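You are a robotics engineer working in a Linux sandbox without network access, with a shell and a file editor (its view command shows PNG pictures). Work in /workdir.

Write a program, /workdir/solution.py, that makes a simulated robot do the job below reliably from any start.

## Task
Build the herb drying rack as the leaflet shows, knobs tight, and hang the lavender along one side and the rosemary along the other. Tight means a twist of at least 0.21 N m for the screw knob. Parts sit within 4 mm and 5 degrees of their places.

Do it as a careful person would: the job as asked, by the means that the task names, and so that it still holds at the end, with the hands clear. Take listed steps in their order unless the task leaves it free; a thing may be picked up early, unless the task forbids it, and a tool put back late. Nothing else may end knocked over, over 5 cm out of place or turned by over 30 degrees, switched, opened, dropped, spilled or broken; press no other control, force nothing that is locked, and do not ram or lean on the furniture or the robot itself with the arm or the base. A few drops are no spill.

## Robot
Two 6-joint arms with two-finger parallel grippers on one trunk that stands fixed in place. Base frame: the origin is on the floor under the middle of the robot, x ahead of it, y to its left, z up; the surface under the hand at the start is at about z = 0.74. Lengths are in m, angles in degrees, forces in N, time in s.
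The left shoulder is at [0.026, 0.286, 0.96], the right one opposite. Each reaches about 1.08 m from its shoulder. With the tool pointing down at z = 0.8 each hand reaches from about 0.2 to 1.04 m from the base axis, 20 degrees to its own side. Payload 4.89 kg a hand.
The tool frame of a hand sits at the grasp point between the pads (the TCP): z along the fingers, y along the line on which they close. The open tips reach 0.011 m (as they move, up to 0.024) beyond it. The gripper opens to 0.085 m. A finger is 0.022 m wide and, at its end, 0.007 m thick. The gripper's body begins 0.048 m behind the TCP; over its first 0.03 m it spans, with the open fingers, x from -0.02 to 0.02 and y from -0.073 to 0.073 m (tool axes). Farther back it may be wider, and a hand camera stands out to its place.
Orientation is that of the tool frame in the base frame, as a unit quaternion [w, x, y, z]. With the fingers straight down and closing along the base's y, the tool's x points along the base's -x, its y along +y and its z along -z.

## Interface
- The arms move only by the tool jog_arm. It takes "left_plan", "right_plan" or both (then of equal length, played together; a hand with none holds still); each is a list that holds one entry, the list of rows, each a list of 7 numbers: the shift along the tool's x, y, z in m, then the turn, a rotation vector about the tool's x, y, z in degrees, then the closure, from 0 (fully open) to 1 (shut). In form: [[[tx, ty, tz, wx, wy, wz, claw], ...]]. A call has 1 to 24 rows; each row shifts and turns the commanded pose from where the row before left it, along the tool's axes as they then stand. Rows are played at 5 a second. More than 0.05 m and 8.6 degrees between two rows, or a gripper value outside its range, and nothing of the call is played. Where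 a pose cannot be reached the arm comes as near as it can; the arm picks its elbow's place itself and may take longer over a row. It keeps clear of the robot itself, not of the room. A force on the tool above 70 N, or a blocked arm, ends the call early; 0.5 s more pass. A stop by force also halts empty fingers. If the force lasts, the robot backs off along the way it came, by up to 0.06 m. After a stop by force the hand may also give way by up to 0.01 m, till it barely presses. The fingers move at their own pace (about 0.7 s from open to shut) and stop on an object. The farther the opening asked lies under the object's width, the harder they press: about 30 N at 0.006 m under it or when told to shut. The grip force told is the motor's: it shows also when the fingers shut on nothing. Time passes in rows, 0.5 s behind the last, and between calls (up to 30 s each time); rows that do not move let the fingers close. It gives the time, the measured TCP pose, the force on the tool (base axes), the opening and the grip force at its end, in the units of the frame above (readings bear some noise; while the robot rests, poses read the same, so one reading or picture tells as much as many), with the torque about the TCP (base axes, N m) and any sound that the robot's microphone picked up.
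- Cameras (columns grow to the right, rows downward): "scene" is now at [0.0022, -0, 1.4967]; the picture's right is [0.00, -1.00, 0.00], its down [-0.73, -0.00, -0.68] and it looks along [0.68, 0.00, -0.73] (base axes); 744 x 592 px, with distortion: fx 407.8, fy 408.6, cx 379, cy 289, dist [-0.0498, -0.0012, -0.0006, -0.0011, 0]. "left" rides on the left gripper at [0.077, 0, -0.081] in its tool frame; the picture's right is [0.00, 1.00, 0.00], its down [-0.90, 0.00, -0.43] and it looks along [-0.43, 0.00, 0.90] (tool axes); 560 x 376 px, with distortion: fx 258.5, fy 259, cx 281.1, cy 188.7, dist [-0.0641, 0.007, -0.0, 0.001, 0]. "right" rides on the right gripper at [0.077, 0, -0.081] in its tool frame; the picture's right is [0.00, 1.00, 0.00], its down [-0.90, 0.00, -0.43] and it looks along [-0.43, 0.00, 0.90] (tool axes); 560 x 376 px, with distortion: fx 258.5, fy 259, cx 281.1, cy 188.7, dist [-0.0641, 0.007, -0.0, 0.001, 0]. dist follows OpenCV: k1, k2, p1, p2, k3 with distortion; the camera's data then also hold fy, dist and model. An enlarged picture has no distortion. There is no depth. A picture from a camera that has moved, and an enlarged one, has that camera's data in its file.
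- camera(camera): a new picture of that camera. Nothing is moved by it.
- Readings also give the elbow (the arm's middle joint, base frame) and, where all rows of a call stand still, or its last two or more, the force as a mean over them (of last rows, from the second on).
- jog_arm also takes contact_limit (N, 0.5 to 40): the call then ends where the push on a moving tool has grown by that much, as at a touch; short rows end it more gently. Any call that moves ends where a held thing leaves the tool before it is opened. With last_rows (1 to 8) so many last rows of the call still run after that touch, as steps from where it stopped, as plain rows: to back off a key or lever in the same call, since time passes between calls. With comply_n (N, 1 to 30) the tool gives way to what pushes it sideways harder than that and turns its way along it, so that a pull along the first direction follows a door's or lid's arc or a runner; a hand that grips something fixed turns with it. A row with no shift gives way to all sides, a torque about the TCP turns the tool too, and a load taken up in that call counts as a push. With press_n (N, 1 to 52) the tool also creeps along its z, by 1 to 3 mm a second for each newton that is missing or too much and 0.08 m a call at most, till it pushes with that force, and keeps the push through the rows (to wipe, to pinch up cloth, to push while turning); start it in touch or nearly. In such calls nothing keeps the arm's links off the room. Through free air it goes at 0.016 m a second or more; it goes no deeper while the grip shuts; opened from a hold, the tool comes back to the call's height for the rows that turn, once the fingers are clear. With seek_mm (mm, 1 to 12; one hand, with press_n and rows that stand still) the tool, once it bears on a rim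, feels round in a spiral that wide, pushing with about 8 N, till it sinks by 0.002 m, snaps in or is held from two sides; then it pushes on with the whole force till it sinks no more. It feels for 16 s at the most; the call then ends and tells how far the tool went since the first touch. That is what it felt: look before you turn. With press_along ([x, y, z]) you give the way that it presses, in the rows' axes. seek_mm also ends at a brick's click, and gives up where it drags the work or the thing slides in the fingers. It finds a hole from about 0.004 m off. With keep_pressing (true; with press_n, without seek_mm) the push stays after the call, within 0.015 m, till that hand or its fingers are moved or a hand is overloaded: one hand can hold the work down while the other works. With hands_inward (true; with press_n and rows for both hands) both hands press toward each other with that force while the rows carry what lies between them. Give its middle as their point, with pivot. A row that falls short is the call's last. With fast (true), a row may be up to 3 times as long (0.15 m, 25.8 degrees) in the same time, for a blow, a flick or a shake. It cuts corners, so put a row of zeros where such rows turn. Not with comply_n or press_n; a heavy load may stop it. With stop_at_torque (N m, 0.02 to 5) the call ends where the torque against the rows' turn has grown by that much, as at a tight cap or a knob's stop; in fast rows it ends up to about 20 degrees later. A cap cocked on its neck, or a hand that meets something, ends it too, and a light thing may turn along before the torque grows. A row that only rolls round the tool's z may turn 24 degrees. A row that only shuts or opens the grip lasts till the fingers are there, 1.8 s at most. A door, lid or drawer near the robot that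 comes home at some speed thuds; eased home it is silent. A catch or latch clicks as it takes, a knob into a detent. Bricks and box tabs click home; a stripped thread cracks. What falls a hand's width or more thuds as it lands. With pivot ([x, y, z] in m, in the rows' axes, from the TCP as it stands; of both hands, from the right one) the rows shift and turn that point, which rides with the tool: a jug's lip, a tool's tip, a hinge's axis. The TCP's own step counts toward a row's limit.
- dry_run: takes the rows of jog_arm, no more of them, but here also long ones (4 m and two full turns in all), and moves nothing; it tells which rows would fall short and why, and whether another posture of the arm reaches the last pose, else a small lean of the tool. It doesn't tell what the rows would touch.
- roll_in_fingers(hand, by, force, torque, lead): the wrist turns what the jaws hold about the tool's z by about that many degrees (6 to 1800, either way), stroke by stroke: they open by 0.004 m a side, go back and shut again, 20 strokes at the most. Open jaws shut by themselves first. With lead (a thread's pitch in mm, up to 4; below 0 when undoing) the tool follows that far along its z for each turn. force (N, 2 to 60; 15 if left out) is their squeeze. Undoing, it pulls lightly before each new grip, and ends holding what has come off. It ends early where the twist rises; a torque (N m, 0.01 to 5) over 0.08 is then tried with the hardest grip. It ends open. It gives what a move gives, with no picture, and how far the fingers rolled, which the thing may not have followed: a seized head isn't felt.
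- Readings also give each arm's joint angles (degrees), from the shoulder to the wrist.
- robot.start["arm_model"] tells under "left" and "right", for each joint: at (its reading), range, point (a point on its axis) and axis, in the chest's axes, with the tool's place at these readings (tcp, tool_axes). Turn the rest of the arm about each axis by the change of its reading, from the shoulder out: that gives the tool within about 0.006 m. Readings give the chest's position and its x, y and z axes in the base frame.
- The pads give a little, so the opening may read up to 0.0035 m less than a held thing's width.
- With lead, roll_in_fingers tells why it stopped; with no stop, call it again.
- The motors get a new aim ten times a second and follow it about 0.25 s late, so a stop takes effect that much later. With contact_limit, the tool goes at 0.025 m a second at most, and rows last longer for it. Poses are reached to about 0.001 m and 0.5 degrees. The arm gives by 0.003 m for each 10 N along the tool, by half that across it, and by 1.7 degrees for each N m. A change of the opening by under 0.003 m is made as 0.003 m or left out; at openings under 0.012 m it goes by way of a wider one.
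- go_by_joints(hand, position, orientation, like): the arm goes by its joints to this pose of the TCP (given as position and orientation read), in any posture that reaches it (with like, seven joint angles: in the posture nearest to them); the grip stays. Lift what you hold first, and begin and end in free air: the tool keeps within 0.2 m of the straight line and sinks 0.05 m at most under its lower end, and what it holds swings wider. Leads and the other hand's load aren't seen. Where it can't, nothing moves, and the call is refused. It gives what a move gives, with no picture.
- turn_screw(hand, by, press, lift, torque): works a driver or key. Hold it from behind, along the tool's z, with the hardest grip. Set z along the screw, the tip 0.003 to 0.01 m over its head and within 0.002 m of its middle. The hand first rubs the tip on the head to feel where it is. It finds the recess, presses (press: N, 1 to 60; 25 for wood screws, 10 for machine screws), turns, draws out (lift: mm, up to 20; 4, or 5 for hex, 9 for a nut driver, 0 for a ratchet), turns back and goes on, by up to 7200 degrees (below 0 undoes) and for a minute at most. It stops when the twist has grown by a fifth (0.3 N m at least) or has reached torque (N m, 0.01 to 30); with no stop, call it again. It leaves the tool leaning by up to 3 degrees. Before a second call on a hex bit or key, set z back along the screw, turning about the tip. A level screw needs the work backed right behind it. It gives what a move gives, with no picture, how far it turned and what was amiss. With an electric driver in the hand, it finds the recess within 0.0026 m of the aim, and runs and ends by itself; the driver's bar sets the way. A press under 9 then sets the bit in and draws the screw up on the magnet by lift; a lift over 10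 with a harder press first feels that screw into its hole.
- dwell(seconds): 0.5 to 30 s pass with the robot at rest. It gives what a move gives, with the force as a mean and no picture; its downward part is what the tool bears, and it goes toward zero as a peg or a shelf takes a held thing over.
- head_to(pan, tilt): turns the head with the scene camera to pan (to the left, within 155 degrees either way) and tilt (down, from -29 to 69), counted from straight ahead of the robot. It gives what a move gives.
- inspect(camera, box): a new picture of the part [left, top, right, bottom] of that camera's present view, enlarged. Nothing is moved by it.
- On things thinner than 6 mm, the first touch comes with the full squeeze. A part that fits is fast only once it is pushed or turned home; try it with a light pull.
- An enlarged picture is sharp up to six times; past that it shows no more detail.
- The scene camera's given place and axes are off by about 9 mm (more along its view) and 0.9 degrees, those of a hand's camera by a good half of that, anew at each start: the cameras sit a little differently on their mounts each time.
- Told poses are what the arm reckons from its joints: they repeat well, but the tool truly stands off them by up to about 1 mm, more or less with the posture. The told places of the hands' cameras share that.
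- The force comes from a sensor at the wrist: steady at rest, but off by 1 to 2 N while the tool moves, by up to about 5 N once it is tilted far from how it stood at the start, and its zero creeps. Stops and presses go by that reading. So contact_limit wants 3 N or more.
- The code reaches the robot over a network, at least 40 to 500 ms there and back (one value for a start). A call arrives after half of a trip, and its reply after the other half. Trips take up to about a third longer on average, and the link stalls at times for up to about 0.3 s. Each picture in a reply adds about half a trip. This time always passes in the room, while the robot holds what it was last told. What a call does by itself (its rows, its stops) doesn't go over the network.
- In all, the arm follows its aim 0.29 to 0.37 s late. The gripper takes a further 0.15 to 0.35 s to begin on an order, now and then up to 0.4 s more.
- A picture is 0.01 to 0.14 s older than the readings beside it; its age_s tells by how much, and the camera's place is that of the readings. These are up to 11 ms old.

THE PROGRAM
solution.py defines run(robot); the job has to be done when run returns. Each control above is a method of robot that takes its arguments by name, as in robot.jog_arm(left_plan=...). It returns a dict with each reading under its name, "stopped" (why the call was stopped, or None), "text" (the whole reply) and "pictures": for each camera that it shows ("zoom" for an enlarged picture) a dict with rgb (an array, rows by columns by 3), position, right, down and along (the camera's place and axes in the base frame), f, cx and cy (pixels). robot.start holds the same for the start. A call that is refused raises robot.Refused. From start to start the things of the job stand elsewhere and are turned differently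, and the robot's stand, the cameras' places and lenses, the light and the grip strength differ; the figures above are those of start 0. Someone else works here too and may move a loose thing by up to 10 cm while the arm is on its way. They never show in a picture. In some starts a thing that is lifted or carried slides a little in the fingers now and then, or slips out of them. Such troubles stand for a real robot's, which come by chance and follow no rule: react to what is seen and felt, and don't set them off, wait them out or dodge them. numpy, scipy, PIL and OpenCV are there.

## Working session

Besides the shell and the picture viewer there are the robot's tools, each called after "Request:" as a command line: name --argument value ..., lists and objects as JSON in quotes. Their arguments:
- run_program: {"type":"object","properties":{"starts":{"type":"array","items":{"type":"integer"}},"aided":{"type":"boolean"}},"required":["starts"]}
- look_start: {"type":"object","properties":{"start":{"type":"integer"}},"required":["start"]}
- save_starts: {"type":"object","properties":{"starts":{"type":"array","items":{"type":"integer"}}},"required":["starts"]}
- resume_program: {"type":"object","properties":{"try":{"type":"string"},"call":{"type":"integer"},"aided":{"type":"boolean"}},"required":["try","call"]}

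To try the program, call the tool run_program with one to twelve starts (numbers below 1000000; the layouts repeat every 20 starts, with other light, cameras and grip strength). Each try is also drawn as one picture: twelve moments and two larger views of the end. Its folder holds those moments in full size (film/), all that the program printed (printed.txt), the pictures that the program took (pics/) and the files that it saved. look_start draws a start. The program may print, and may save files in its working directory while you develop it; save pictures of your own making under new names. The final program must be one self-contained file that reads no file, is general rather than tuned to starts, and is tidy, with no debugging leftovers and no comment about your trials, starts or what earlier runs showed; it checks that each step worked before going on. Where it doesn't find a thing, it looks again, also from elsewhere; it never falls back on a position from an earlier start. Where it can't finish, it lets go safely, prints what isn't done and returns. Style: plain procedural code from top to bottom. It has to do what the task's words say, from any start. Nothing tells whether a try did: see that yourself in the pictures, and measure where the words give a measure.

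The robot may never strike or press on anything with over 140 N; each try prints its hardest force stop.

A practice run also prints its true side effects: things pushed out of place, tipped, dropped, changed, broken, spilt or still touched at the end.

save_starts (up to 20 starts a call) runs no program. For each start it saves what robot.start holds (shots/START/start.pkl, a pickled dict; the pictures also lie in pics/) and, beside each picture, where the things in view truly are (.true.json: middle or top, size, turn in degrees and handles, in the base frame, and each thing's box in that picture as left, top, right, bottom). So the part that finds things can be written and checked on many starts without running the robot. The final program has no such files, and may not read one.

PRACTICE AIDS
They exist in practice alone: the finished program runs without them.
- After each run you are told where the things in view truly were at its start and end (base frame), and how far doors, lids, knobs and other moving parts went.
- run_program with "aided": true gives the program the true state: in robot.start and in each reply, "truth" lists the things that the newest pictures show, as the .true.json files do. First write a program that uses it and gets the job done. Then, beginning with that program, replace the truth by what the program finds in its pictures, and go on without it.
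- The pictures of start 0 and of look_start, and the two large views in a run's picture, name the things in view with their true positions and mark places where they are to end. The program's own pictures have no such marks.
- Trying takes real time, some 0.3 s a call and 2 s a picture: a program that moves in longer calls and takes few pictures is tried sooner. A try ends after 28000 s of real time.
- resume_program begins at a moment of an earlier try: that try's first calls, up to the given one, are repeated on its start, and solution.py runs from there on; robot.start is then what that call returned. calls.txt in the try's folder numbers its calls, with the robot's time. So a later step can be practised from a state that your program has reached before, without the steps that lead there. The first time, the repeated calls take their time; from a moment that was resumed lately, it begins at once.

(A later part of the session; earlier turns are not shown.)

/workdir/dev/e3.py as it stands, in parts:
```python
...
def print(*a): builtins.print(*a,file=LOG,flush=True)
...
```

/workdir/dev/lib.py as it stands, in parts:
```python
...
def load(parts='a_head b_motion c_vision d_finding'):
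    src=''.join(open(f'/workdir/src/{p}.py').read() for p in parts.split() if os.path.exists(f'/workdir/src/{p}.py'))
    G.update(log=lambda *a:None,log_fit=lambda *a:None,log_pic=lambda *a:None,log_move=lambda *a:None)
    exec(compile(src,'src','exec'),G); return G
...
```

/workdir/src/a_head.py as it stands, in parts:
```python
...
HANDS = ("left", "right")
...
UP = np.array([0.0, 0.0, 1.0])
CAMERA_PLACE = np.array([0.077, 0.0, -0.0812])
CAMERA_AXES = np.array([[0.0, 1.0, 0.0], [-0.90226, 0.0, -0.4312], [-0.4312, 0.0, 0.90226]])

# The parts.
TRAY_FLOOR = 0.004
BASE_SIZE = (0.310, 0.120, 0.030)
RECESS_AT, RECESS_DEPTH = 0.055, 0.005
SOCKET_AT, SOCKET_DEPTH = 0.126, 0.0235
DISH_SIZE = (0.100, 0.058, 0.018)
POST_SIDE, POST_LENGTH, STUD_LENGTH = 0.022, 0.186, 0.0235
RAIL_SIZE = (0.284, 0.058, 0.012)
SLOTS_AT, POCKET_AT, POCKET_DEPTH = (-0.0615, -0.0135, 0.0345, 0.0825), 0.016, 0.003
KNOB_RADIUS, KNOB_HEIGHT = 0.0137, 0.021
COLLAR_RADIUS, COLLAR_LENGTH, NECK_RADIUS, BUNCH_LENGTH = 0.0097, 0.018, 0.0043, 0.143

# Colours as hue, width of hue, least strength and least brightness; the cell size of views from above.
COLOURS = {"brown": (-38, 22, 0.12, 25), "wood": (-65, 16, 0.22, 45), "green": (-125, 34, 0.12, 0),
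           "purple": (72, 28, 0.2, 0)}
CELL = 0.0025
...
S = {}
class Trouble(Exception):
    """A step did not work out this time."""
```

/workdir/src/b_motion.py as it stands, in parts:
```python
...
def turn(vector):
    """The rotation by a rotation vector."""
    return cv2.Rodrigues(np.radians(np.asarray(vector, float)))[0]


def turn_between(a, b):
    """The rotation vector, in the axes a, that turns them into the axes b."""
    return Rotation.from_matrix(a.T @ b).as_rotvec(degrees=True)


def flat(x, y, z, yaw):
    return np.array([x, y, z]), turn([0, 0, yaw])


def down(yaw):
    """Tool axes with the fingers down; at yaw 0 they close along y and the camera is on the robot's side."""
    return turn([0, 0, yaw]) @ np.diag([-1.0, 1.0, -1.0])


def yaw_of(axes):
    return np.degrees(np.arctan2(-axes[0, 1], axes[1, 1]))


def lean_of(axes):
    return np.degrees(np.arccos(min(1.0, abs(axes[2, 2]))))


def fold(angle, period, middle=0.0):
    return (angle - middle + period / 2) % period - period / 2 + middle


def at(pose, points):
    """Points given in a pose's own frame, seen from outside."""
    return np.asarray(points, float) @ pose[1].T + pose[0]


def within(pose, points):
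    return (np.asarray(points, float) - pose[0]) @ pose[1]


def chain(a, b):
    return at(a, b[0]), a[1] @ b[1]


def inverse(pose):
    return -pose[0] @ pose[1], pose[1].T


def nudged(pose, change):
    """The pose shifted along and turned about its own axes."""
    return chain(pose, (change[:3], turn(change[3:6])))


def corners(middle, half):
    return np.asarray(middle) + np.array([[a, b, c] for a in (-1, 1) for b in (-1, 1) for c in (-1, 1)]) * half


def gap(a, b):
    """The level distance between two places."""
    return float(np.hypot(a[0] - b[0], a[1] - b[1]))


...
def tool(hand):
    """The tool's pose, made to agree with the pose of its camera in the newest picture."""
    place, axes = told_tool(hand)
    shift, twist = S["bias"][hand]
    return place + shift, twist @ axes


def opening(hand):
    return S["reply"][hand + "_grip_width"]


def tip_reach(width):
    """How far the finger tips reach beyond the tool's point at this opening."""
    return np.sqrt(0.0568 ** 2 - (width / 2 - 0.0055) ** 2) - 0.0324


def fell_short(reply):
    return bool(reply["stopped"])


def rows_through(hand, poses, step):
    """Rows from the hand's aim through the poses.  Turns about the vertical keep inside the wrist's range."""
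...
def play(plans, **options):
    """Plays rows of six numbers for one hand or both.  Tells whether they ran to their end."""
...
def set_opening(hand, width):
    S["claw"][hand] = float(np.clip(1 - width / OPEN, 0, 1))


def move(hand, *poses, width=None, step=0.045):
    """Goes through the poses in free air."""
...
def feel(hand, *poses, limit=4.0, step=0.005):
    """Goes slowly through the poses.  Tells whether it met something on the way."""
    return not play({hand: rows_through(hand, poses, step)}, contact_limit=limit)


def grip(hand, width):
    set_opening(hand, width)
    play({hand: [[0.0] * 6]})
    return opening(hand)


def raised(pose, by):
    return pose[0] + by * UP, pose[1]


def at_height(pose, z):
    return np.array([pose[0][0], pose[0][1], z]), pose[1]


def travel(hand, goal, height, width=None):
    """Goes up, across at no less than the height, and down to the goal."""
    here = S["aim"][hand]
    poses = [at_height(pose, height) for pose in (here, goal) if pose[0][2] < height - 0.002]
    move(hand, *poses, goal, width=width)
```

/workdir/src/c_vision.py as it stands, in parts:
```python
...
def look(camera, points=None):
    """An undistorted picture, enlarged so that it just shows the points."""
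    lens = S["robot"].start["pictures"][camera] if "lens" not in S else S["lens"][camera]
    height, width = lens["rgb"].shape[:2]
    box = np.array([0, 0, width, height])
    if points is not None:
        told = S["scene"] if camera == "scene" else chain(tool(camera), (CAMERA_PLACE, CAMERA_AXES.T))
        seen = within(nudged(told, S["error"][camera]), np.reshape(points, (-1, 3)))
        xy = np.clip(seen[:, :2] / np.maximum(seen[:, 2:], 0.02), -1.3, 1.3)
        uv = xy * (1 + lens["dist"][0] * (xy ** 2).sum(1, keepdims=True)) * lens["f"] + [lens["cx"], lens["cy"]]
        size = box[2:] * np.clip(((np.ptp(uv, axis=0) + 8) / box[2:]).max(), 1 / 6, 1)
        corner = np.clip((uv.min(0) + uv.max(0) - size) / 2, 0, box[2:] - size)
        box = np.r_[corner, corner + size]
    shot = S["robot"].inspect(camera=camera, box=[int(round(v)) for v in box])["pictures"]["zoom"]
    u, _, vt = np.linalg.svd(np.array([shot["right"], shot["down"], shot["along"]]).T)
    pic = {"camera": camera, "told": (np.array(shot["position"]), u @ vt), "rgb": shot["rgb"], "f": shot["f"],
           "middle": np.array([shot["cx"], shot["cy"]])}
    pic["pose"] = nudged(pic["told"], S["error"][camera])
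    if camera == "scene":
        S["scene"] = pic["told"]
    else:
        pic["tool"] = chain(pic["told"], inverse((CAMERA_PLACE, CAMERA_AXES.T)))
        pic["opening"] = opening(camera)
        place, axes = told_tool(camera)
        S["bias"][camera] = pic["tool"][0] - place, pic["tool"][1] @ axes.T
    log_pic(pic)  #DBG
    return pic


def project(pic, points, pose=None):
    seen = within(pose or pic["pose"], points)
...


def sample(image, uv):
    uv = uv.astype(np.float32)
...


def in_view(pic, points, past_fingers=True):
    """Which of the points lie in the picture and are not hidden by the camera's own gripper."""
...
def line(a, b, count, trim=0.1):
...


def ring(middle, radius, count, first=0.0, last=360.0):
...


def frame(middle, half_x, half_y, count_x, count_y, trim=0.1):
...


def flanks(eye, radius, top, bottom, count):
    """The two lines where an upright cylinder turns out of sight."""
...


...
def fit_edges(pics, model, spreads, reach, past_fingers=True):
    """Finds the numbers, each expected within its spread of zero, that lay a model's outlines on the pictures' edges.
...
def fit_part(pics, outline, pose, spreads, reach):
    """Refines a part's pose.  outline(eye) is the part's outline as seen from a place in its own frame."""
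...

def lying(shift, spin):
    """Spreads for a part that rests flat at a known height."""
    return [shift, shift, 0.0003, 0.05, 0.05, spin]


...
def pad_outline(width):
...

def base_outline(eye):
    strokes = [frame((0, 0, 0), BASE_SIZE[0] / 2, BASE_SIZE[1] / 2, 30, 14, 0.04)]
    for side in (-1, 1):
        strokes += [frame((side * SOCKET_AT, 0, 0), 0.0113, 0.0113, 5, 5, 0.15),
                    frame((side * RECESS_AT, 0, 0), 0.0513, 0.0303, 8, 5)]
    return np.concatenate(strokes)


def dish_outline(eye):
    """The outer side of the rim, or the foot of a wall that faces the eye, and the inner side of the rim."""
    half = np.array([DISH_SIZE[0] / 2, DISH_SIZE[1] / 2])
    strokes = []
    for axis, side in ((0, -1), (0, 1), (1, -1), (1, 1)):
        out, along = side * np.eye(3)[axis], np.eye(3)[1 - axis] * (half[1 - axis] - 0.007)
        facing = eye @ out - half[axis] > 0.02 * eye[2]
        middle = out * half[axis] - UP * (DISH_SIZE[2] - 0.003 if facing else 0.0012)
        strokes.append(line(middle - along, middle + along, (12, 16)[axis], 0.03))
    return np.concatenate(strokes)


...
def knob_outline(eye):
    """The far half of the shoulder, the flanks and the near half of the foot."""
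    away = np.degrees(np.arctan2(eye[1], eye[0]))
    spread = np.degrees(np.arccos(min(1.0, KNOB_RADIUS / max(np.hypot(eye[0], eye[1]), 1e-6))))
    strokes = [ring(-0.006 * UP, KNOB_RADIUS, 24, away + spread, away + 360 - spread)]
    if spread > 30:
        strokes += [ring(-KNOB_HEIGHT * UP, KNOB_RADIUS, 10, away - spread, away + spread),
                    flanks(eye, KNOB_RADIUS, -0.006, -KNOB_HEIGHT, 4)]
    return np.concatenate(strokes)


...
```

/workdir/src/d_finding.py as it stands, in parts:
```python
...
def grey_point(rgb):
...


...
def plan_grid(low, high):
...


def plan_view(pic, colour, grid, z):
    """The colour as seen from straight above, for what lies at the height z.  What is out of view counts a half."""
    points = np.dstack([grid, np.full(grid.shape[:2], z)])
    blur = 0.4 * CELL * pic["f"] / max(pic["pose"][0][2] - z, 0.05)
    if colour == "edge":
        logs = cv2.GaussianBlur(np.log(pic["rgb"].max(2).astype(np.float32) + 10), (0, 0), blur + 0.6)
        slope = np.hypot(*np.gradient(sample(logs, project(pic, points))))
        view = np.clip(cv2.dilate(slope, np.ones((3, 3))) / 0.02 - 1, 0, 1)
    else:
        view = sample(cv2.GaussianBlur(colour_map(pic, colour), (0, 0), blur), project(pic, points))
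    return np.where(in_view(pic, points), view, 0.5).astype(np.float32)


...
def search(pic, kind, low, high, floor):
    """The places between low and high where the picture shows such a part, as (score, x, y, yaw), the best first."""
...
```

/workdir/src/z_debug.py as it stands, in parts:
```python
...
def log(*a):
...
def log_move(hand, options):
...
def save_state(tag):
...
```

View /tmp/a.png

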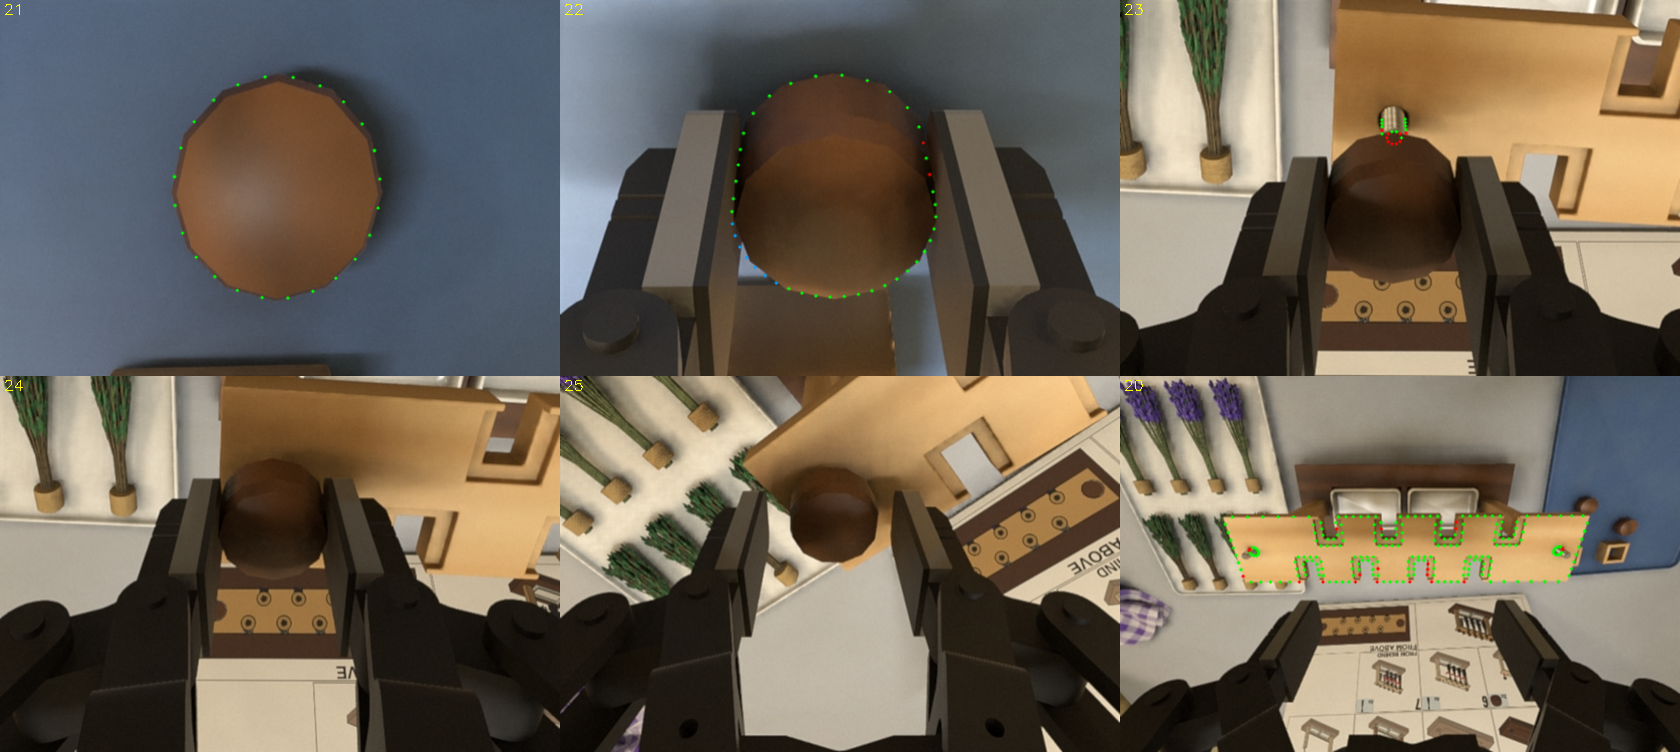

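```bash
cd /workdir; python3 - <<'E'
def sub(path, old, new):
    p='/workdir/src/'+path;s=open(p).read();assert old in s,(path,old);open(p,'w').write(s.replace(old,new))
sub('a_head.py','''CAMERA_PLACE =''','''SHOULDERS = {"left": np.array([0.06, 0.42, 0.96]), "right": np.array([0.06, -0.42, 0.96])}
WRIST, WRIST_REACH, RACK_REACH = 0.24, 0.905, 0.85
CAMERA_PLACE =''')
sub('a_head.py','RECESS_AT, RECESS_DEPTH = 0.055, 0.005\nSOCKET_AT, SOCKET_DEPTH = 0.126, 0.0235','RECESS_AT, RECESS_DEPTH = 0.055, 0.004\nSOCKET_AT, SOCKET_DEPTH = 0.126, 0.0235')
sub('a_head.py','KNOB_RADIUS, KNOB_HEIGHT = 0.0137, 0.021','KNOB_RADIUS, KNOB_HEIGHT, KNOB_TORQUE = 0.0137, 0.021, 0.3')
sub('a_head.py','''
# Colours as''','''HERBS = ("lavender", "rosemary")

# Colours as''')
sub('a_head.py','"purple": (72, 28, 0.2, 0)}','"purple": (72, 28, 0.2, 0), "blue": (133, 30, 0.12, 0)}')
sub('b_motion.py','''def fell_short(reply):
    return bool(reply["stopped"])


''','')
sub('b_motion.py','''def travel(hand, goal, height, width=None):
    """Goes up, across at no less than the height, and down to the goal."""
    here = S["aim"][hand]
    poses = [at_height(pose, height) for pose in (here, goal) if pose[0][2] < height - 0.002]
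    move(hand, *poses, goal, width=width)
''','''def leaned(hand, pose):
    """The pose, leaned outward as far as the arm needs in order to reach it."""
    out = (pose[0] - SHOULDERS[hand]) * [1, 1, 0]
    for angle in range(40):
        axes = turn(angle * np.cross(out, UP) / np.linalg.norm(out)) @ pose[1]
        if np.linalg.norm(pose[0] - WRIST * axes[:, 2] - SHOULDERS[hand]) < WRIST_REACH:
            return pose[0], axes
    raise Trouble(f"a place is out of the {hand} arm's reach")


def travel(hand, goal, height, width=None):
    """Goes up, across at no less than the height over the table, and down to the goal."""
    z = S["table"] + height
    poses = [at_height(pose, z) for pose in (S["aim"][hand], goal) if pose[0][2] < z - 0.002]
    move(hand, *[leaned(hand, pose) for pose in poses + [goal]], width=width)


def park(*hands):
    """Takes the hands up and aside, out of the scene camera's view."""
    plans = {}
    for hand in hands:
        goal = np.array([0.4, 0.5 * np.sign(SHOULDERS[hand][1]), S["table"] + 0.41]), down(0)
        start = at_height(S["aim"][hand], max(S["aim"][hand][0][2], S["table"] + 0.3))
        plans[hand] = rows_through(hand, [leaned(hand, start), goal], 0.045) + [[0.0] * 6]
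    play(plans)
''')
sub('c_vision.py','''    lens = S["robot"].start["pictures"][camera] if "lens" not in S else S["lens"][camera]''','''    lens = S["lens"][camera]''')
sub('c_vision.py','''def lying(shift, spin):''','''def fit_from(starts, pic, outline, spreads, reach, enough=0.85):
    """The best fit from several poses to start with."""
    best = None, -1.0
    for start in starts:
        best = max(best, fit_part([pic], outline, start, spreads, reach), key=lambda fit: fit[1])
        if best[1] >= enough:
            break
    return best


def lying(shift, spin):''')
sub('c_vision.py','''def base_outline(eye):
    strokes = [frame((0, 0, 0), BASE_SIZE[0] / 2, BASE_SIZE[1] / 2, 30, 14, 0.04)]
    for side in (-1, 1):
        strokes += [frame((side * SOCKET_AT, 0, 0), 0.0113, 0.0113, 5, 5, 0.15),
                    frame((side * RECESS_AT, 0, 0), 0.0513, 0.0303, 8, 5)]
    return np.concatenate(strokes)


def dish_outline(eye):
    """The outer side of the rim, or the foot of a wall that faces the eye, and the inner side of the rim."""
    half = np.array([DISH_SIZE[0] / 2, DISH_SIZE[1] / 2])
    strokes = []
    for axis, side in ((0, -1), (0, 1), (1, -1), (1, 1)):
        out, along = side * np.eye(3)[axis], np.eye(3)[1 - axis] * (half[1 - axis] - 0.007)
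        facing = eye @ out - half[axis] > 0.02 * eye[2]
        middle = out * half[axis] - UP * (DISH_SIZE[2] - 0.003 if facing else 0.0012)
        strokes.append(line(middle - along, middle + along, (12, 16)[axis], 0.03))
    return np.concatenate(strokes)
''','''def box_outline(eye, size, top, foot, rounding, counts):
    """For each side of a box its foot where the side faces the eye, and else its top."""
    half, strokes = np.array(size) / 2, []
    for axis, side in ((0, -1), (0, 1), (1, -1), (1, 1)):
        out, along = side * np.eye(3)[axis], np.eye(3)[1 - axis] * (half[1 - axis] - rounding)
        middle = out * half[axis] + UP * (foot if eye @ out - half[axis] > 0.02 * eye[2] else top)
        strokes.append(line(middle - along, middle + along, counts[axis], 0.03))
    return np.concatenate(strokes)


def base_outline(eye):
    """The sides, and the sockets and recesses that are still empty."""
    strokes = [box_outline(eye, BASE_SIZE, 0.0, -BASE_SIZE[2], 0.002, (16, 24))]
    for side in (-1, 1):
        if ("post", side) not in S["placed"]:
            strokes.append(frame((side * SOCKET_AT, 0, 0), 0.0113, 0.0113, 5, 5, 0.15))
        if ("dish", side) not in S["placed"]:
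            strokes.append(frame((side * RECESS_AT, 0, 0), 0.0513, 0.0303, 8, 5))
    return np.concatenate(strokes)


def socket_outline(eye):
    """The two sides of a socket that lie toward the eye; a post over the socket hides the others."""
    ends = np.sign(eye[:2]) * 0.0113
    return np.concatenate([line((ends[0], -0.0113, 0), (ends[0], 0.0113, 0), 10),
                           line((-0.0113, ends[1], 0), (0.0113, ends[1], 0), 10)])


def dish_outline(eye):
    return box_outline(eye, DISH_SIZE, -0.0004, 0.004 - DISH_SIZE[2], 0.007, (12, 16))
''')
sub('c_vision.py','ring(-0.006 * UP, KNOB_RADIUS','ring(-0.0032 * UP, KNOB_RADIUS')
sub('c_vision.py','ring(-KNOB_HEIGHT * UP, KNOB_RADIUS, 10','ring(-0.018 * UP, KNOB_RADIUS, 14')
sub('c_vision.py','flanks(eye, KNOB_RADIUS, -0.006, -KNOB_HEIGHT, 4)','flanks(eye, KNOB_RADIUS, -0.0032, -0.018, 4)')
sub('d_finding.py','''    return np.where(in_view(pic, points), view, 0.5).astype(np.float32)''','''    rack = np.zeros(pic["rgb"].shape[:2], np.uint8)
    for (kind, _), pose in S["placed"].items():
        hull = project(pic, at(pose, corners(*EXTENTS[kind]))).clip(-5000, 5000).astype(np.int32)
        cv2.fillConvexPoly(rack, cv2.convexHull(hull), 1)
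    return np.where(in_view(pic, points) & (sample(rack, project(pic, points)) == 0), view, 0.5).astype(np.float32)''')
sub('d_finding.py','''What is out of view counts a half."""''','''
    What is out of view, or hidden by parts that are in their places, counts a half.
    """''')
sub('d_finding.py','''height z.  \n''','''height z.\n\n''')
sub('a_head.py','''
# Colours as''','''
# For each kind of part: the middle and the half sizes of its box, and how wide it is between the fingers.
EXTENTS = {"base": ((0, 0, -0.015), (0.155, 0.06, 0.015)), "dish": ((0, 0, -0.009), (0.05, 0.029, 0.009)),
           "post": ((0, 0, -0.081), (0.011, 0.011, 0.105)), "rail": ((0, 0, -0.006), (0.142, 0.029, 0.006)),
           "knob": ((0, 0, -0.0105), (0.014, 0.014, 0.0105)),
           **{herb: ((0, 0, -0.072), (0.016, 0.016, 0.072)) for herb in HERBS}}
WIDTHS = {"dish": 0.058, "post": 0.022, "rail": 0.058, "knob": 0.0275, "lavender": 0.0194, "rosemary": 0.0194}

# Colours as''')
E
cat > src/e_steps.py <<'E'

def outline_of(kind):
    return {"base": base_outline, "dish": dish_outline, "post": post_outline, "rail": rail_outline,
            "knob": knob_outline}.get(kind, bunch_outline)


def resting(kind, x, y, yaw, floor):
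    """The pose of a part that rests on a support at the height floor."""
    if kind in HERBS:
        return np.array([x, y, floor + COLLAR_RADIUS]), turn([0, 0, yaw]) @ turn([0, -93, 0])
    middle, half = EXTENTS[kind]
    return flat(x, y, floor + half[2] - middle[2], fold(yaw, 180, -30))


def on_work_top(place):
    """Whether a place lies between the table's front and the leaflet, going by the ends of the parts' tray."""
    pose, half = S["tray"]
    return -half[0] - 0.1 < within(pose, [place[0], place[1], 0])[0] < half[0] + 0.03


def spot(pic, kind, low, high, floor):
    """The rough poses of the parts of a kind that the picture shows, the likeliest first."""
    found = search(pic, kind, low, high, floor)
    if kind == "dish":
        found += [(score / 2, *rest) for score, *rest in search(pic, "dish on grey", low, high, floor)
                  if all(gap(rest, other[1:]) > 0.04 for other in found)]
    found = [entry for entry in sorted(found, reverse=True) if on_work_top(entry[1:])]
    log("spot", kind, [np.round(f, 3).tolist() for f in found[:6]])  #DBG
    return [resting(kind, *entry[1:], floor) for entry in found]


def survey():
    """A picture of the whole table from the scene camera."""
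    park(*HANDS)
    return look("scene", corners((0.7, 0.05, S["table"]), (0.27, 0.6, 0)))


def find_tray(pic):
    """The pose and the half sizes of the blue tray of parts; its x points away from the robot."""
    grid = plan_grid(TABLE_LOW, TABLE_HIGH)
    blue = cv2.morphologyEx(np.uint8(plan_view(pic, "blue", grid, S["table"]) > 0.6), cv2.MORPH_OPEN, np.ones((2, 2)))
    shapes = cv2.findContours(cv2.dilate(blue, np.ones((7, 7))), cv2.RETR_EXTERNAL, cv2.CHAIN_APPROX_SIMPLE)[0]
    if not shapes or max(map(cv2.contourArea, shapes)) * CELL ** 2 < 0.03:
        raise Trouble("the tray of parts is not in sight")
    box = cv2.boxPoints(cv2.minAreaRect(max(shapes, key=cv2.contourArea)))[:, ::-1] * CELL + grid[0, 0]
    pose = flat(*box.mean(0), 0, fold(np.degrees(np.arctan2(*(box[1] - box[0])[::-1])), 90))
    return pose, np.abs(within(pose, np.c_[box, np.zeros(4)])).max(0) - 3 * CELL


def note_parts(pic, kinds):
    for kind in kinds:
        S["seen"][kind] = spot(pic, kind, TABLE_LOW, TABLE_HIGH, S["table"] + TRAY_FLOOR * (kind != "base"))[:6]


def viewpoint(target, yaw, height, back):
    """A tool pose at a height over the target, and back from it so that the camera comes more nearly over it."""
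    axes = down(yaw)
    return target - back * axes[:, 0] + height * UP, axes


def grasp_yaw(kind, part):
    if kind in HERBS:
        return np.degrees(np.arctan2(part[1][1, 2], part[1][0, 2]))
    return fold(yaw_of(part[1]), 90) if kind == "post" else fold(yaw_of(part[1]), 180, -30)


def measure(pic, kind, rough):
    """The exact pose of a resting part from its rough one, or None where its edges are not there."""
    starts = [rough]
    if kind in HERBS:
        starts += [nudged(rough, np.array([0, 0, z, 0, 0, 0])) for z in (-0.003, 0.003)]
        spreads = [0.0015, 0.003, 0.003, 3, 1, 0.01]
    elif kind == "post":
        starts = [nudged(rough, np.array([0, 0, 0, 0, 0, yaw])) for yaw in (0, 15, -15, 30, -30, 45)]
        spreads = [0.004, 0.004, 0.002, 0.3, 0.3, 8]
    else:
        starts += [raised(rough, z) for z in (-TRAY_FLOOR, 0.012, 0.026)]
        spreads = [0.004, 0.004, 0.0015, 0.3, 0.3, 0.01 if kind == "knob" else 3]
    part, support = fit_from(starts, pic, outline_of(kind), spreads, 0.005, 0.75)
    return part if support > 0.6 else None


def look_closely(hand, kind, guess):
    """Goes over a guessed pose and follows the part there till it is in plain view.  Gives its pose, or None."""
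    height, back = {"base": (0.23, 0.0), "dish": (0.08, 0.03), "post": (0.07, 0.02), "rail": (0.085, 0.0),
                    "knob": (0.06, 0.04)}.get(kind, (0.1, 0.0))
    for _ in range(3):
        yaw = grasp_yaw(kind, guess)
        travel(hand, viewpoint(guess[0], yaw, height, back), 0.27 if gap(tool(hand)[0], guess[0]) > 0.08 else 0)
        pic = look(hand)
        floor = guess[0][2] - resting(kind, 0, 0, 0, 0)[0][2]
        roughs = spot(pic, kind, guess[0] - 0.13, guess[0] + 0.13, floor)[:5]
        roughs.sort(key=lambda rough: gap(rough[0], guess[0]))
        part = next(filter(None, (measure(pic, kind, rough) for rough in roughs + [guess])), None)
        if part is None:
            return None
        if gap(part[0], guess[0]) < 0.02 and (kind == "knob" or abs(fold(grasp_yaw(kind, part) - yaw, 360)) < 20):
            return part
        guess = part
    return guess


def locate(hand, kind):
    """Finds a loose part: where one was seen, else by a new look over the table, else by flying over it."""
    for stage in range(5):
        if stage == 1:
            note_parts(survey(), [kind])
        elif stage > 1:
            pose, _ = S["tray"]
            across = np.sign(SHOULDERS[hand][1]) * (0.65 - 0.2 * stage) + 0.1
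            travel(hand, (np.array([pose[0][0], across, S["table"] + 0.36]), down(0)), 0.3)
            note_parts(look(hand), [kind])
        for _ in range(min(3, len(S["seen"][kind]))):
            guess = S["seen"][kind].pop(0)
            part = gap(guess[0], SHOULDERS[hand]) < 0.96 and look_closely(hand, kind, guess)
            if part:
                S["seen"][kind] = [other for other in S["seen"][kind] if gap(other[0], part[0]) > 0.025]
                return part
    raise Missing(f"no loose {kind} can be found within reach")


# ------------------------------------------------------------------------------------------------------- getting ready

def begin(robot):
    lens = robot.start["pictures"]
    scene = lens["scene"]
    S.clear()
    S.update(robot=robot, reply=robot.start, table=TABLE, lens=lens, aim={}, claw={}, held={}, seen={}, placed={},
             bias={hand: (np.zeros(3), np.eye(3)) for hand in HANDS},
             error={camera: np.zeros(6) for camera in lens},
             grey={camera: grey_point(lens[camera]["rgb"]) for camera in lens},
             scene=(np.array(scene["position"]), np.array([scene["right"], scene["down"], scene["along"]]).T))
    for hand in HANDS:
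        S["aim"][hand] = tool(hand)
        set_opening(hand, 0.04)


def calibrate_on_pads(hand):
    """Finds how the hand's camera sits on its mount from its view of the finger pads.  Gives that picture."""
    shifts = sorted(corners((0, 0, 0), (0.002, 0.002, 0.003)).tolist() + [
        [x, y, z] for x in (-0.006, 0, 0.006) for y in (-0.006, 0, 0.006) for z in (-0.008, 0, 0.008)],
        key=np.linalg.norm)
    for _ in range(3):
        outline = at(tool(hand), pad_outline(opening(hand)))
        pic = look(hand, outline.reshape(-1, 1, 3) + corners((0, 0, 0), 0.006))
        outline, best = at(pic["tool"], pad_outline(pic["opening"])), (0.0, None)
        for shift in shifts:
            start = np.r_[shift, 0, 0, 0]
            change, support, _ = fit_edges([pic], lambda v: [(outline, nudged(pic["told"], start + v))],
                                           MOUNT_SPREADS, 0.003, past_fingers=False)
            best = max(best, (support, start + change), key=lambda fit: fit[0])
            if support > 0.95:
                break
        log("pads", hand, best)  #DBG
        if best[0] > 0.82:
            S["error"][hand] = best[1]
            return pic
        move(hand, (S["aim"][hand][0], turn([0, 0, -40]) @ S["aim"][hand][1]))
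    raise Trouble(f"the {hand} camera does not show the finger pads clearly")


def calibrate_on_base(pads, base):
    """Refines the left camera's error and the base's pose from two opposite views.  Sets the table's height."""
    views, error = [], S["error"]["left"]
    for yaw in (55, -95):
        travel("left", viewpoint(base[0], yaw, 0.23, 0.0), 0.26)
        views.append(look("left", at(base, corners((0, 0, 0), (0.18, 0.085, 0)))))
    base = flat(*base[0], yaw_of(base[1]))
    outlines = [base_outline(within(base, view["pose"][0])) for view in views]

    def moved(v):
        return nudged(base, np.r_[v[6:9], 0, 0, v[9]])

    def model(v):
        shapes = [at(pads["tool"], pad_outline(pads["opening"]))] + [at(moved(v), outline) for outline in outlines]
        return [(shape, nudged(pic["told"], error + v[:6])) for shape, pic in zip(shapes, [pads] + views)]

    change, support, _ = fit_edges([pads] + views, model, MOUNT_SPREADS + [0.005, 0.005, 0.003, 2], 0.004, False)
    log("cal", ((error + change[:6]) * [1e3, 1e3, 1e3, 1, 1, 1]).round(2), support, moved(change)[0], yaw_of(base[1]))  #DBG
    if support < 0.65:
        raise Trouble("the views of the base do not agree")
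    S["error"]["left"], S["base"] = error + change[:6], moved(change)
    S["table"] = S["base"][0][2] - BASE_SIZE[2]


def get_ready():
    """Looks the table over, calibrates the cameras and notes where the parts are."""
    pic = survey()
    S["tray"] = find_tray(pic)
    note_parts(pic, ["base"])
    calibrate_on_pads("right")
    pads = calibrate_on_pads("left")
    rough = list(S["seen"]["base"])
    calibrate_on_base(pads, locate("left", "base"))
    if rough and gap(rough[0][0], S["base"][0]) < 0.06:
        shift = S["base"][0] - rough[0][0]
        S["error"]["scene"][:3] += shift @ pic["pose"][1]
        pic["pose"] = pic["pose"][0] + shift, pic["pose"][1]
        S["tray"] = find_tray(pic)
    note_parts(pic, WIDTHS)


def farthest_reach(base):
    """How far from the left shoulder the work on a rack with this base goes."""
    places = at(base, [(s * x, t * y, 0) for s in (-1, 1) for t in (-1, 1) for x, y in ((SOCKET_AT, 0), (0.08, 0.05))])
    return max(gap(place, SHOULDERS["left"]) for place in places)


def room_around(base):
    """The least distances from the base to the tray of parts, to the herbs' tray and to the trays' front."""
    tray, half = S["tray"]
    rim = at(base, frame((0, 0, 0), BASE_SIZE[0] / 2, BASE_SIZE[1] / 2, 30, 12, 0)[:, 0])
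    herbs = [at(bunch, -z * UP) for kind in HERBS for bunch in S["seen"][kind][:4] for z in (0, 0.07, BUNCH_LENGTH)]
    on_tray = within(tray, rim)[:, :2]
    return np.array([(np.abs(on_tray) - half[:2]).max(1).min(),
                     min([np.linalg.norm(rim[:, :2] - herb[:2], axis=1).min() - 0.045 for herb in herbs], default=1.0),
                     on_tray[:, 0].min() + half[0]])


def bring_base_near():
    """Where the rack would stand beyond the left arm's reach, pulls the base nearer by the rib between its recesses."""
    base = S["base"]
    if farthest_reach(base) < RACK_REACH:
        return
    least = np.minimum(room_around(base) - 0.001, [0.03, 0.015, 0.0])
    shifts = [np.array([x, y, 0]) for x in np.arange(-0.2, 0.001, 0.01) for y in np.arange(-0.04, 0.2, 0.01)]
    shifts.sort(key=lambda s: np.linalg.norm(s) + 5 * max(0, farthest_reach((base[0] + s, base[1])) - RACK_REACH + 0.02))
    shift = next(s for s in shifts if all((room_around((base[0] + k * s, base[1])) > least).all() for k in (0.5, 1)))
    log("shift", shift, farthest_reach(base), room_around(base), room_around((base[0] + shift, base[1])))  #DBG
    rib = base[0] + (tip_reach(0.02) - RECESS_DEPTH) * UP, down(fold(yaw_of(base[1]) + 90, 180))
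    travel("left", raised(rib, 0.012), 0.26, width=0.02)
    feel("left", raised(rib, -0.004), step=0.003)
    if abs(tool("left")[0][2] - rib[0][2]) < 0.0035:
        move("left", raised(tool("left"), 0.0012))
        if 0.004 < grip("left", 0) < 0.012:
            place, axes = S["aim"]["left"]
            feel("left", (place + shift, axes), limit=18)
            base = base[0] + (tool("left")[0] - place) * [1, 1, 0], base[1]
        grip("left", 0.025)
    S["seen"]["base"] = [base]
    S["base"] = find_base()
    if farthest_reach(S["base"]) > RACK_REACH + 0.008:
        raise Trouble("the base is still too far away")


def find_base():
    base = locate("left", "base")
    return flat(base[0][0], base[0][1], S["table"] + BASE_SIZE[2], fold(yaw_of(base[1]), 180, yaw_of(S["base"][1])))


# ------------------------------------------------------------------------------------------------ taking and holding

def holding(hand):
    """Whether the hand still has what it took."""
    return hand in S["held"] and opening(hand) > S["held"][hand]["width"] - 0.004


def close_on(hand, kind, part, grasp, width, margin=0.0045):
    """Comes in along the fingers to a grasp and shuts them on a part of this width."""
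    travel(hand, nudged(grasp, np.array([0, 0, -0.03, 0, 0, 0])), 0, width=width + 2 * margin)
    if feel(hand, grasp) and np.linalg.norm(tool(hand)[0] - grasp[0]) > 0.004:
        raise Trouble(f"the fingers met something on their way to the {kind}")
    shut = grip(hand, 0)
    if not width - 0.0035 < shut < width + 0.003:
        grip(hand, width + 2 * margin)
        raise Trouble(f"the fingers did not shut on the {kind}")
    inside = chain(inverse(tool(hand)), part)
    S["held"][hand] = {"kind": kind, "pose": (inside[0] * [1, 0, 1], inside[1]), "width": shut, "from": tool(hand)}


def let_go(hand, margin=0.005):
    grip(hand, S["held"].pop(hand)["width"] + 2 * margin)


def take_from_above(kind, part, attempt=0):
    """The left hand takes a part that stands upright.  Later attempts vary the grasp."""
    vary = (0, 1, -1)[attempt % 3]
    yaw = vary * 60 if kind == "knob" else fold(yaw_of(part[1]), 180, -30)
    if kind == "post":
        yaw = fold(yaw, 90)
    depth = {"dish": 0.012, "post": 0.035, "rail": 0.0095, "knob": 0.016}.get(kind, 0.0125)
    part = flat(*part[0], yaw)
    place = at(part, (0.02 * vary * (kind in ("dish", "rail")), 0, tip_reach(WIDTHS[kind]) - depth))
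    close_on("left", kind, part, (place, down(yaw)), WIDTHS[kind], 0.009 if kind == "post" else 0.0045)


def take_bunch(kind):
    """The right hand lifts a bunch by its neck and holds it out, and the left takes it by the collar."""
    bunch = locate("right", kind)
    neck = np.array([tip_reach(2 * NECK_RADIUS) - 0.0075, 0, -0.034]), np.array([[0, 0, -1], [0, -1, 0], [-1, 0, 0]])
    close_on("right", kind, bunch, chain(bunch, neck), 2 * NECK_RADIUS, 0.009)
    tray, half = S["tray"]
    place = np.array([tray[0][0] - half[0] + 0.12, -0.2, S["table"] + 0.28])
    move("right", leaned("right", raised(S["aim"]["right"], 0.07)))
    travel("right", (place, turn([45, 0, 0]) @ down(90)), 0.2)
    bunch = chain(tool("right"), S["held"]["right"]["pose"])
    bunch = bunch[0], turn([-45, 0, 0])
    collar = (tip_reach(WIDTHS[kind]) - 0.0125) * UP, down(0)
    travel("left", chain(bunch, raised(collar, 0.035)), 0.33, width=0.04)
    pic = look("left", at(bunch, corners((0, 0, -0.012), (0.03, 0.03, 0.03))))
    starts = [nudged(bunch, np.array([0, y, z, 0, 0, 0])) for y in (0, -0.004, 0.004) for z in (0, -0.004, 0.004)]
    bunch, support = fit_from(starts, pic, bunch_outline, [0.002, 0.002, 0.002, 3, 0.5, 0.01], 0.003, 0.75)
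    if support < 0.5 or not holding("right"):
        raise Trouble(f"the {kind} is not as it should be in the right hand")
    close_on("left", kind, bunch, chain(bunch, collar), WIDTHS[kind], 0.008)
    S["held"]["left"]["pose"] = S["held"]["left"]["pose"][0], down(0)
    let_go("right", 0.01)
    move("right", nudged(S["aim"]["right"], np.array([0, 0, -0.12, 0, 0, 0])))


def holder_of(goal):
    """The pose of the left tool that puts its part at the goal."""
    return chain(goal, inverse(S["held"]["left"]["pose"]))


def carry(goal, height):
    travel("left", holder_of(goal), height)
    if not holding("left"):
        raise Trouble("the part slipped out of the fingers")


def check_hold(pic):
    """Measures how the part now sits in the left hand, where it may have slid or swung."""
    held = S["held"]["left"]
    outline = held_post_outline if held["kind"] == "post" else outline_of(held["kind"])
    slides = [(0, 0, 0), (0, 4, 0), (4, 0, 0), (-4, 0, 0), (0, 0, 5), (0, 0, -5), (0, 8, 0), (0, 0, 11), (0, 0, -11)]
    starts = [chain(nudged(pic["tool"], np.array([x / 1e3, 0, z / 1e3, 0, swing, 0])), held["pose"])
              for x, z, swing in slides]
    part, support = fit_from(starts, pic, outline, [0.002, 0.0005, 0.0015, 0.3, 1.5, 0.3], 0.003, 0.78)
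    if support > 0.55:
        held["pose"] = chain(inverse(pic["tool"]), part)


def check_base(pic):
    """Makes sure that the base is where it was, and finds it anew where it is not."""
    base, support = fit_part([pic], base_outline, S["base"], lying(0.001, 0.4), 0.0025)
    if support < 0.3:
        S["seen"]["base"] = []
        S["base"] = find_base()
        raise Trouble("the base was not where it had been")
    return base if support > 0.5 else S["base"]


def set_down(goal, above, below):
    """Lowers the held part from above its goal till it touches.  Gives how far over the goal it then is."""
    pose = holder_of(goal)
    move("left", raised(pose, above))
    feel("left", raised(pose, -below), limit=3.0)
    if not holding("left"):
        raise Trouble("the part slipped out of the fingers")
    log("set_down", (1e3 * (tool("left")[0] - pose[0])).round(1))  #DBG
    return tool("left")[0][2] - pose[0][2]


def dithered(goal, attempt, by):
    x, y = [(0, 0), (1, 0), (-1, 0), (0, 1), (0, -1), (1, 1), (-1, -1), (1, -1), (-1, 1)][attempt % 9]
    return at(goal, (x * by, y * by, 0)), goal[1]


def on_base(x, z, period, middle):
    """A pose on the base's long axis, turned as near to the yaw middle as the part's symmetry allows."""
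    return flat(*at(S["base"], (x, 0, z)), fold(yaw_of(S["base"][1]), period, middle))


def confirm(kind, which, part, support, goal, far, tilted):
    """Notes a part as placed where it sits at its goal; else it is the first to be taken again."""
    log("confirm", kind, which, (1e3 * within(goal, part[0])).round(1), turn_between(goal[1], part[1]).round(1), round(support, 2))  #DBG
    if support < 0.5 or np.linalg.norm(part[0] - goal[0]) > far or lean_of(part[1]) > tilted:
        if kind not in HERBS:
            S["seen"][kind].insert(0, part)
        elif support > 0.5:
            take_from_above(kind, part)
            move("left", raised(S["aim"]["left"], 0.007))
        raise Trouble(f"the {kind} does not sit in its place")
    S["placed"][kind, which] = part


# ---------------------------------------------------------------------------------------------------------- the steps

def set_dish(kind, side):
    def recess():
        return on_base(side * RECESS_AT, DISH_SIZE[2] - RECESS_DEPTH, 180, -30)

    carry(raised(recess(), 0.035), 0.26)
    pic = look("left")
    check_hold(pic)
    check_base(pic)
    goal = recess()
    set_down(goal, 0.009, 0.006)
    let_go("left")
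    travel("left", viewpoint(goal[0], yaw_of(goal[1]), 0.1, 0.02), 0.09)
    pic = look("left")
    dish, support = fit_part([pic], dish_outline, goal, [0.002, 0.002, 0.002, 2, 2, 2], 0.004)
    confirm(kind, side, dish, support, goal, 0.0032, 2.0)


def set_post(kind, side):
    def socket(base):
        return flat(*at(base, (side * SOCKET_AT, 0, POST_LENGTH - SOCKET_DEPTH)), fold(yaw_of(base[1]), 90))

    start, goal = S["aim"]["left"], socket(S["base"])
    way = np.linspace(start[0], goal[0], 30)
    others = [pose for (what, _), pose in S["placed"].items() if what == "post"] or S["seen"]["post"][:1]
    in_the_way = any(gap(place, other[0]) < 0.05 for place in way for other in others)
    move("left", leaned("left", raised(start, 0.04)))
    carry(raised(goal, SOCKET_DEPTH + 0.018), 0.41 if in_the_way else 0.27)
    for attempt in range(10):
        pic = look("left", at(goal, corners((0, 0, -0.06), (0.02, 0.02, 0.125))))
        check_hold(pic)
        goal = socket(check_base(pic))
        if set_down(dithered(goal, attempt // 2 * (attempt % 2), 0.0013), SOCKET_DEPTH + 0.005, 0.008) < 0.008:
            break
        move("left", raised(S["aim"]["left"], 0.018))
    else:
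        raise Trouble("the post does not go into its socket")
    let_go("left", 0.009)
    travel("left", viewpoint(goal[0], yaw_of(goal[1]), 0.07, 0.02), 0.26)
    confirm(kind, side, *measure_post(goal), goal, 0.0045, 2.0)


def measure_post(post):
    pic = look("left", at(post, corners((0, 0, -0.03), (0.02, 0.02, 0.06))))
    return fit_part([pic], post_outline, post, [0.003, 0.003, 0.001, 0.5, 0.5, 2], 0.004)


def measure_rail(rail):
    """Looks at the mounted rail from above."""
    travel("left", viewpoint(rail[0], fold(yaw_of(rail[1]) + 90, 180), 0.1, 0.0), 0.29)
    pic = look("left")
    starts = [rail] + [nudged(rail, np.array([0, y, 0, 0, 0, yaw])) for y, yaw in (
        (0.006, 0), (-0.006, 0), (0.01, 4), (-0.01, 4), (0.01, -4), (-0.01, -4))]
    return fit_from(starts, pic, rail_outline, [0.003, 0.003, 0.002, 1, 1, 2], 0.004, 0.7)


def set_rail(kind, which):
    tips = [at(S["placed"]["post", side], STUD_LENGTH * UP) for side in (-1, 1)]
    yaw = fold(np.degrees(np.arctan2(*(tips[1] - tips[0])[1::-1])), 180, -30)
    goal = flat(*(np.mean(tips, 0) + (RAIL_SIZE[2] - STUD_LENGTH) * UP), yaw)
    carry(raised(goal, 0.045), 0.29)
    for attempt in range(10):
        check_hold(look("left"))
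        if set_down(dithered(goal, max(0, attempt - 1), 0.0013), STUD_LENGTH + 0.005, 0.005) < 0.007:
            break
        move("left", raised(holder_of(goal), 0.045))
    else:
        raise Trouble("the rail does not go onto the studs")
    let_go("left")
    rail, support = measure_rail(goal)
    confirm(kind, which, rail, support, goal, 0.005, 2.0)


def tighten():
    """Rolls the knob in the left hand till it is tight, then rises and unwinds the wrist."""
    S["held"].pop("left")
    wound, tight = S["reply"]["left_joint angles"][-1], False
    for _ in range(5):
        S["reply"] = S["robot"].roll_in_fingers(hand="left", by=1800, lead=1.0, torque=KNOB_TORQUE)
        log_move("left", "roll")  #DBG
        tight = "torque asked" in (S["reply"]["stopped"] or "")
        if S["reply"]["stopped"]:
            break
    S["aim"]["left"] = tool("left")
    set_opening("left", 0.045)
    unwind = (S["reply"]["left_joint angles"][-1] - wound) / 15
    play({"left": [[0, 0, -0.015, 0, 0, 0]] * 2 + [[0, 0, 0, 0, 0, unwind]] * 15 + [[0.0] * 6]})
    return tight


def set_knob(kind, side):
    rail = S["placed"]["rail", 0]
    goal = flat(*at(rail, (side * SOCKET_AT, 0, KNOB_HEIGHT)), 0)
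    carry(raised(goal, 0.03), 0.29)
    for attempt in range(6):
        check_hold(look("left", at(goal, corners((0, 0, 0.005), (0.025, 0.025, 0.035)))))
        if set_down(dithered(goal, attempt, 0.0013), 0.016, 0.0) < 0.009:
            break
        move("left", raised(holder_of(goal), 0.03))
    tight = tighten()
    pic = look("left", at(goal, corners((0, 0, -0.01), (0.03, 0.03, 0.02))))
    knob, support = fit_part([pic], knob_outline, goal, [0.002, 0.002, 0.003, 0.3, 0.3, 0.01], 0.004)
    confirm(kind, side, knob, support * tight, goal, 0.006, 3.0)
    remeasure_rack()


def remeasure_rack():
    rail, support = measure_rail(S["placed"]["rail", 0])
    if support < 0.5:
        raise Missing("the rail is no longer where it was mounted")
    S["placed"]["rail", 0] = rail


def hang(kind, which):
    side, slot = which

    def pocket(rail):
        place = at(rail, (side * slot, side * POCKET_AT, COLLAR_LENGTH - POCKET_DEPTH))
        return flat(*place, fold(yaw_of(rail[1]) + 90, 180))

    def look_at_slot():
        pic = look("left", at(chain(tool("left"), S["held"]["left"]["pose"]), corners((0, 0, 0), (0.06, 0.07, 0.02))))
        check_hold(pic)
        rail, support = fit_part([pic], rail_outline, S["placed"]["rail", 0], lying(0.0015, 0.3), 0.003)
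        return pocket(rail if support > 0.45 else S["placed"]["rail", 0])

    goal, out = pocket(S["placed"]["rail", 0]), side * S["placed"]["rail", 0][1][:, 1]
    if np.linalg.norm(tool("left")[0] - goal[0]) > 0.07:
        carry((goal[0] + 0.04 * out + 0.008 * UP, goal[1]), 0.395)
        goal = look_at_slot()
        move("left", holder_of((goal[0] + 0.022 * out + 0.007 * UP, goal[1])))
        if feel("left", holder_of(raised(goal, 0.007)), limit=3.0):
            move("left", holder_of((goal[0] + 0.04 * out + 0.008 * UP, goal[1])))
            raise Trouble(f"the {kind} does not go into its slot")
    goal = look_at_slot()
    set_down(goal, 0.006, 0.003)
    let_go("left", 0.004)
    move("left", leaned("left", raised(S["aim"]["left"], 0.03)), width=0.05)
    pic = look("left", at(goal, corners((0, 0, -0.01), (0.035, 0.035, 0.015))))
    bunch, support = fit_part([pic], bunch_outline, goal, [0.002, 0.002, 0.002, 2, 2, 0.01], 0.003)
    confirm(kind, which, bunch, support, goal, 0.006, 8.0)


def withdraw():
    """After a step that went wrong: opens empty fingers and draws back each hand that is down at its work."""
    for hand in HANDS:
        S["aim"][hand] = tool(hand)
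        if hand in S["held"] and not holding(hand):
            let_go(hand)
    if "right" in S["held"]:
        if "left" not in S["held"] and np.linalg.norm(tool("left")[0] - tool("right")[0]) < 0.2:
            move("left", nudged(S["aim"]["left"], np.array([0, 0, -0.1, 0, 0, 0])))
        put_back("right")


def put_back(hand):
    """Lays what the hand holds where it was taken from."""
    source = S["held"][hand]["from"]
    travel(hand, raised(source, 0.04), 0.3)
    feel(hand, source)
    let_go(hand)
    move(hand, leaned(hand, raised(S["aim"][hand], 0.06)))


def install(step, kind, which):
    """Fetches a part and puts it in its place, with new attempts where something goes wrong."""
    for attempt in range(6):
        try:
            log("==", kind, which, attempt, S["reply"]["time"])  #DBG
            if "left" not in S["held"] and kind in HERBS:
                take_bunch(kind)
            elif "left" not in S["held"]:
                take_from_above(kind, locate("left", kind), attempt)
            return step(kind, which)
        except Trouble as why:
            print(f"Trying again: {why}.")
            log("TROUBLE", why)  #DBG
            withdraw()
    raise Missing(f"a {kind} could not be put in its place")


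def repeat(step):
    for _ in range(3):
        try:
            return step()
        except Trouble as why:
            print(f"Trying again: {why}.")
            log("TROUBLE", why)  #DBG
            last = why
    raise last


def build():
    repeat(get_ready)
    repeat(bring_base_near)
    save_state("ready")  #DBG
    ends = sorted((-1, 1), key=lambda side: -gap(at(S["base"], (side * SOCKET_AT, 0, 0)), SHOULDERS["left"]))
    for step, kind in ((set_dish, "dish"), (set_post, "post")):
        for side in ends:
            install(step, kind, side)
    install(set_rail, "rail", 0)
    save_state("rail")  #DBG
    for side in (-1, 1):
        install(set_knob, "knob", side)
    save_state("knobs")  #DBG
    hang_herbs()


def hang_herbs():
    rail = S["placed"]["rail", 0]
    far = max((-1, 1), key=lambda side: gap(at(rail, (0, side * 0.05, 0)), SHOULDERS["left"]))
    for kind, side in zip(HERBS, (far, -far)):
        for slot in SLOTS_AT:
            install(hang, kind, (side, slot))


def run(robot):
    begin(robot)
    try:
        build()
        print("The rack is built and the herbs are hung.")
    except (Trouble, Missing, robot.Refused) as why:
        log("FAILED", why)  #DBG
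        print(f"Not finished: {why}.")
    park(*HANDS)
E
python3 - <<'E'
def sub(path, old, new):
    p='/workdir/src/'+path;s=open(p).read();assert old in s,(path,old);open(p,'w').write(s.replace(old,new))
sub('a_head.py','''    """A step did not work out this time."""
''','''    """A step did not work out this time."""


class Missing(Exception):
    """A step cannot be done."""
''')
sub('a_head.py','''
# The parts.
''','''MOUNT_SPREADS = [0.004, 0.004, 0.004, 0.4, 0.4, 0.4]

# The table's rough height and the stretch of it that is searched, and the parts.
TABLE, TABLE_LOW, TABLE_HIGH = 0.74, (0.3, -0.65), (1.05, 0.8)
''')
E
cat > mk.sh <<'E'
#!/bin/bash
# mk.sh [extra]: debug build
cd /workdir/src; cat a_head.py b_motion.py c_vision.py d_finding.py e_steps.py z_debug.py $1 > ../solution.py; python3 -m py_compile ../solution.py
E
chmod +x mk.sh
cat > src/x_exp.py <<'E'

def run(robot):
    begin(robot)
    get_ready(); bring_base_near(); save_state("ready")
    take_bunch("lavender"); look("scene", corners(tool("left")[0], .15))
    travel("left", (np.array([.6, -.1, 1.13]), down(0)), .39); check_hold(look("left", at(tool("left"), corners((0, 0, .03), (.03, .03, .04))))); look("scene", corners(tool("left")[0] - .05 * UP, .12))
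    look_closely("right", "rosemary", S["seen"]["rosemary"][0])
E
./mk.sh x_exp.py
```

```text
(no output)
```

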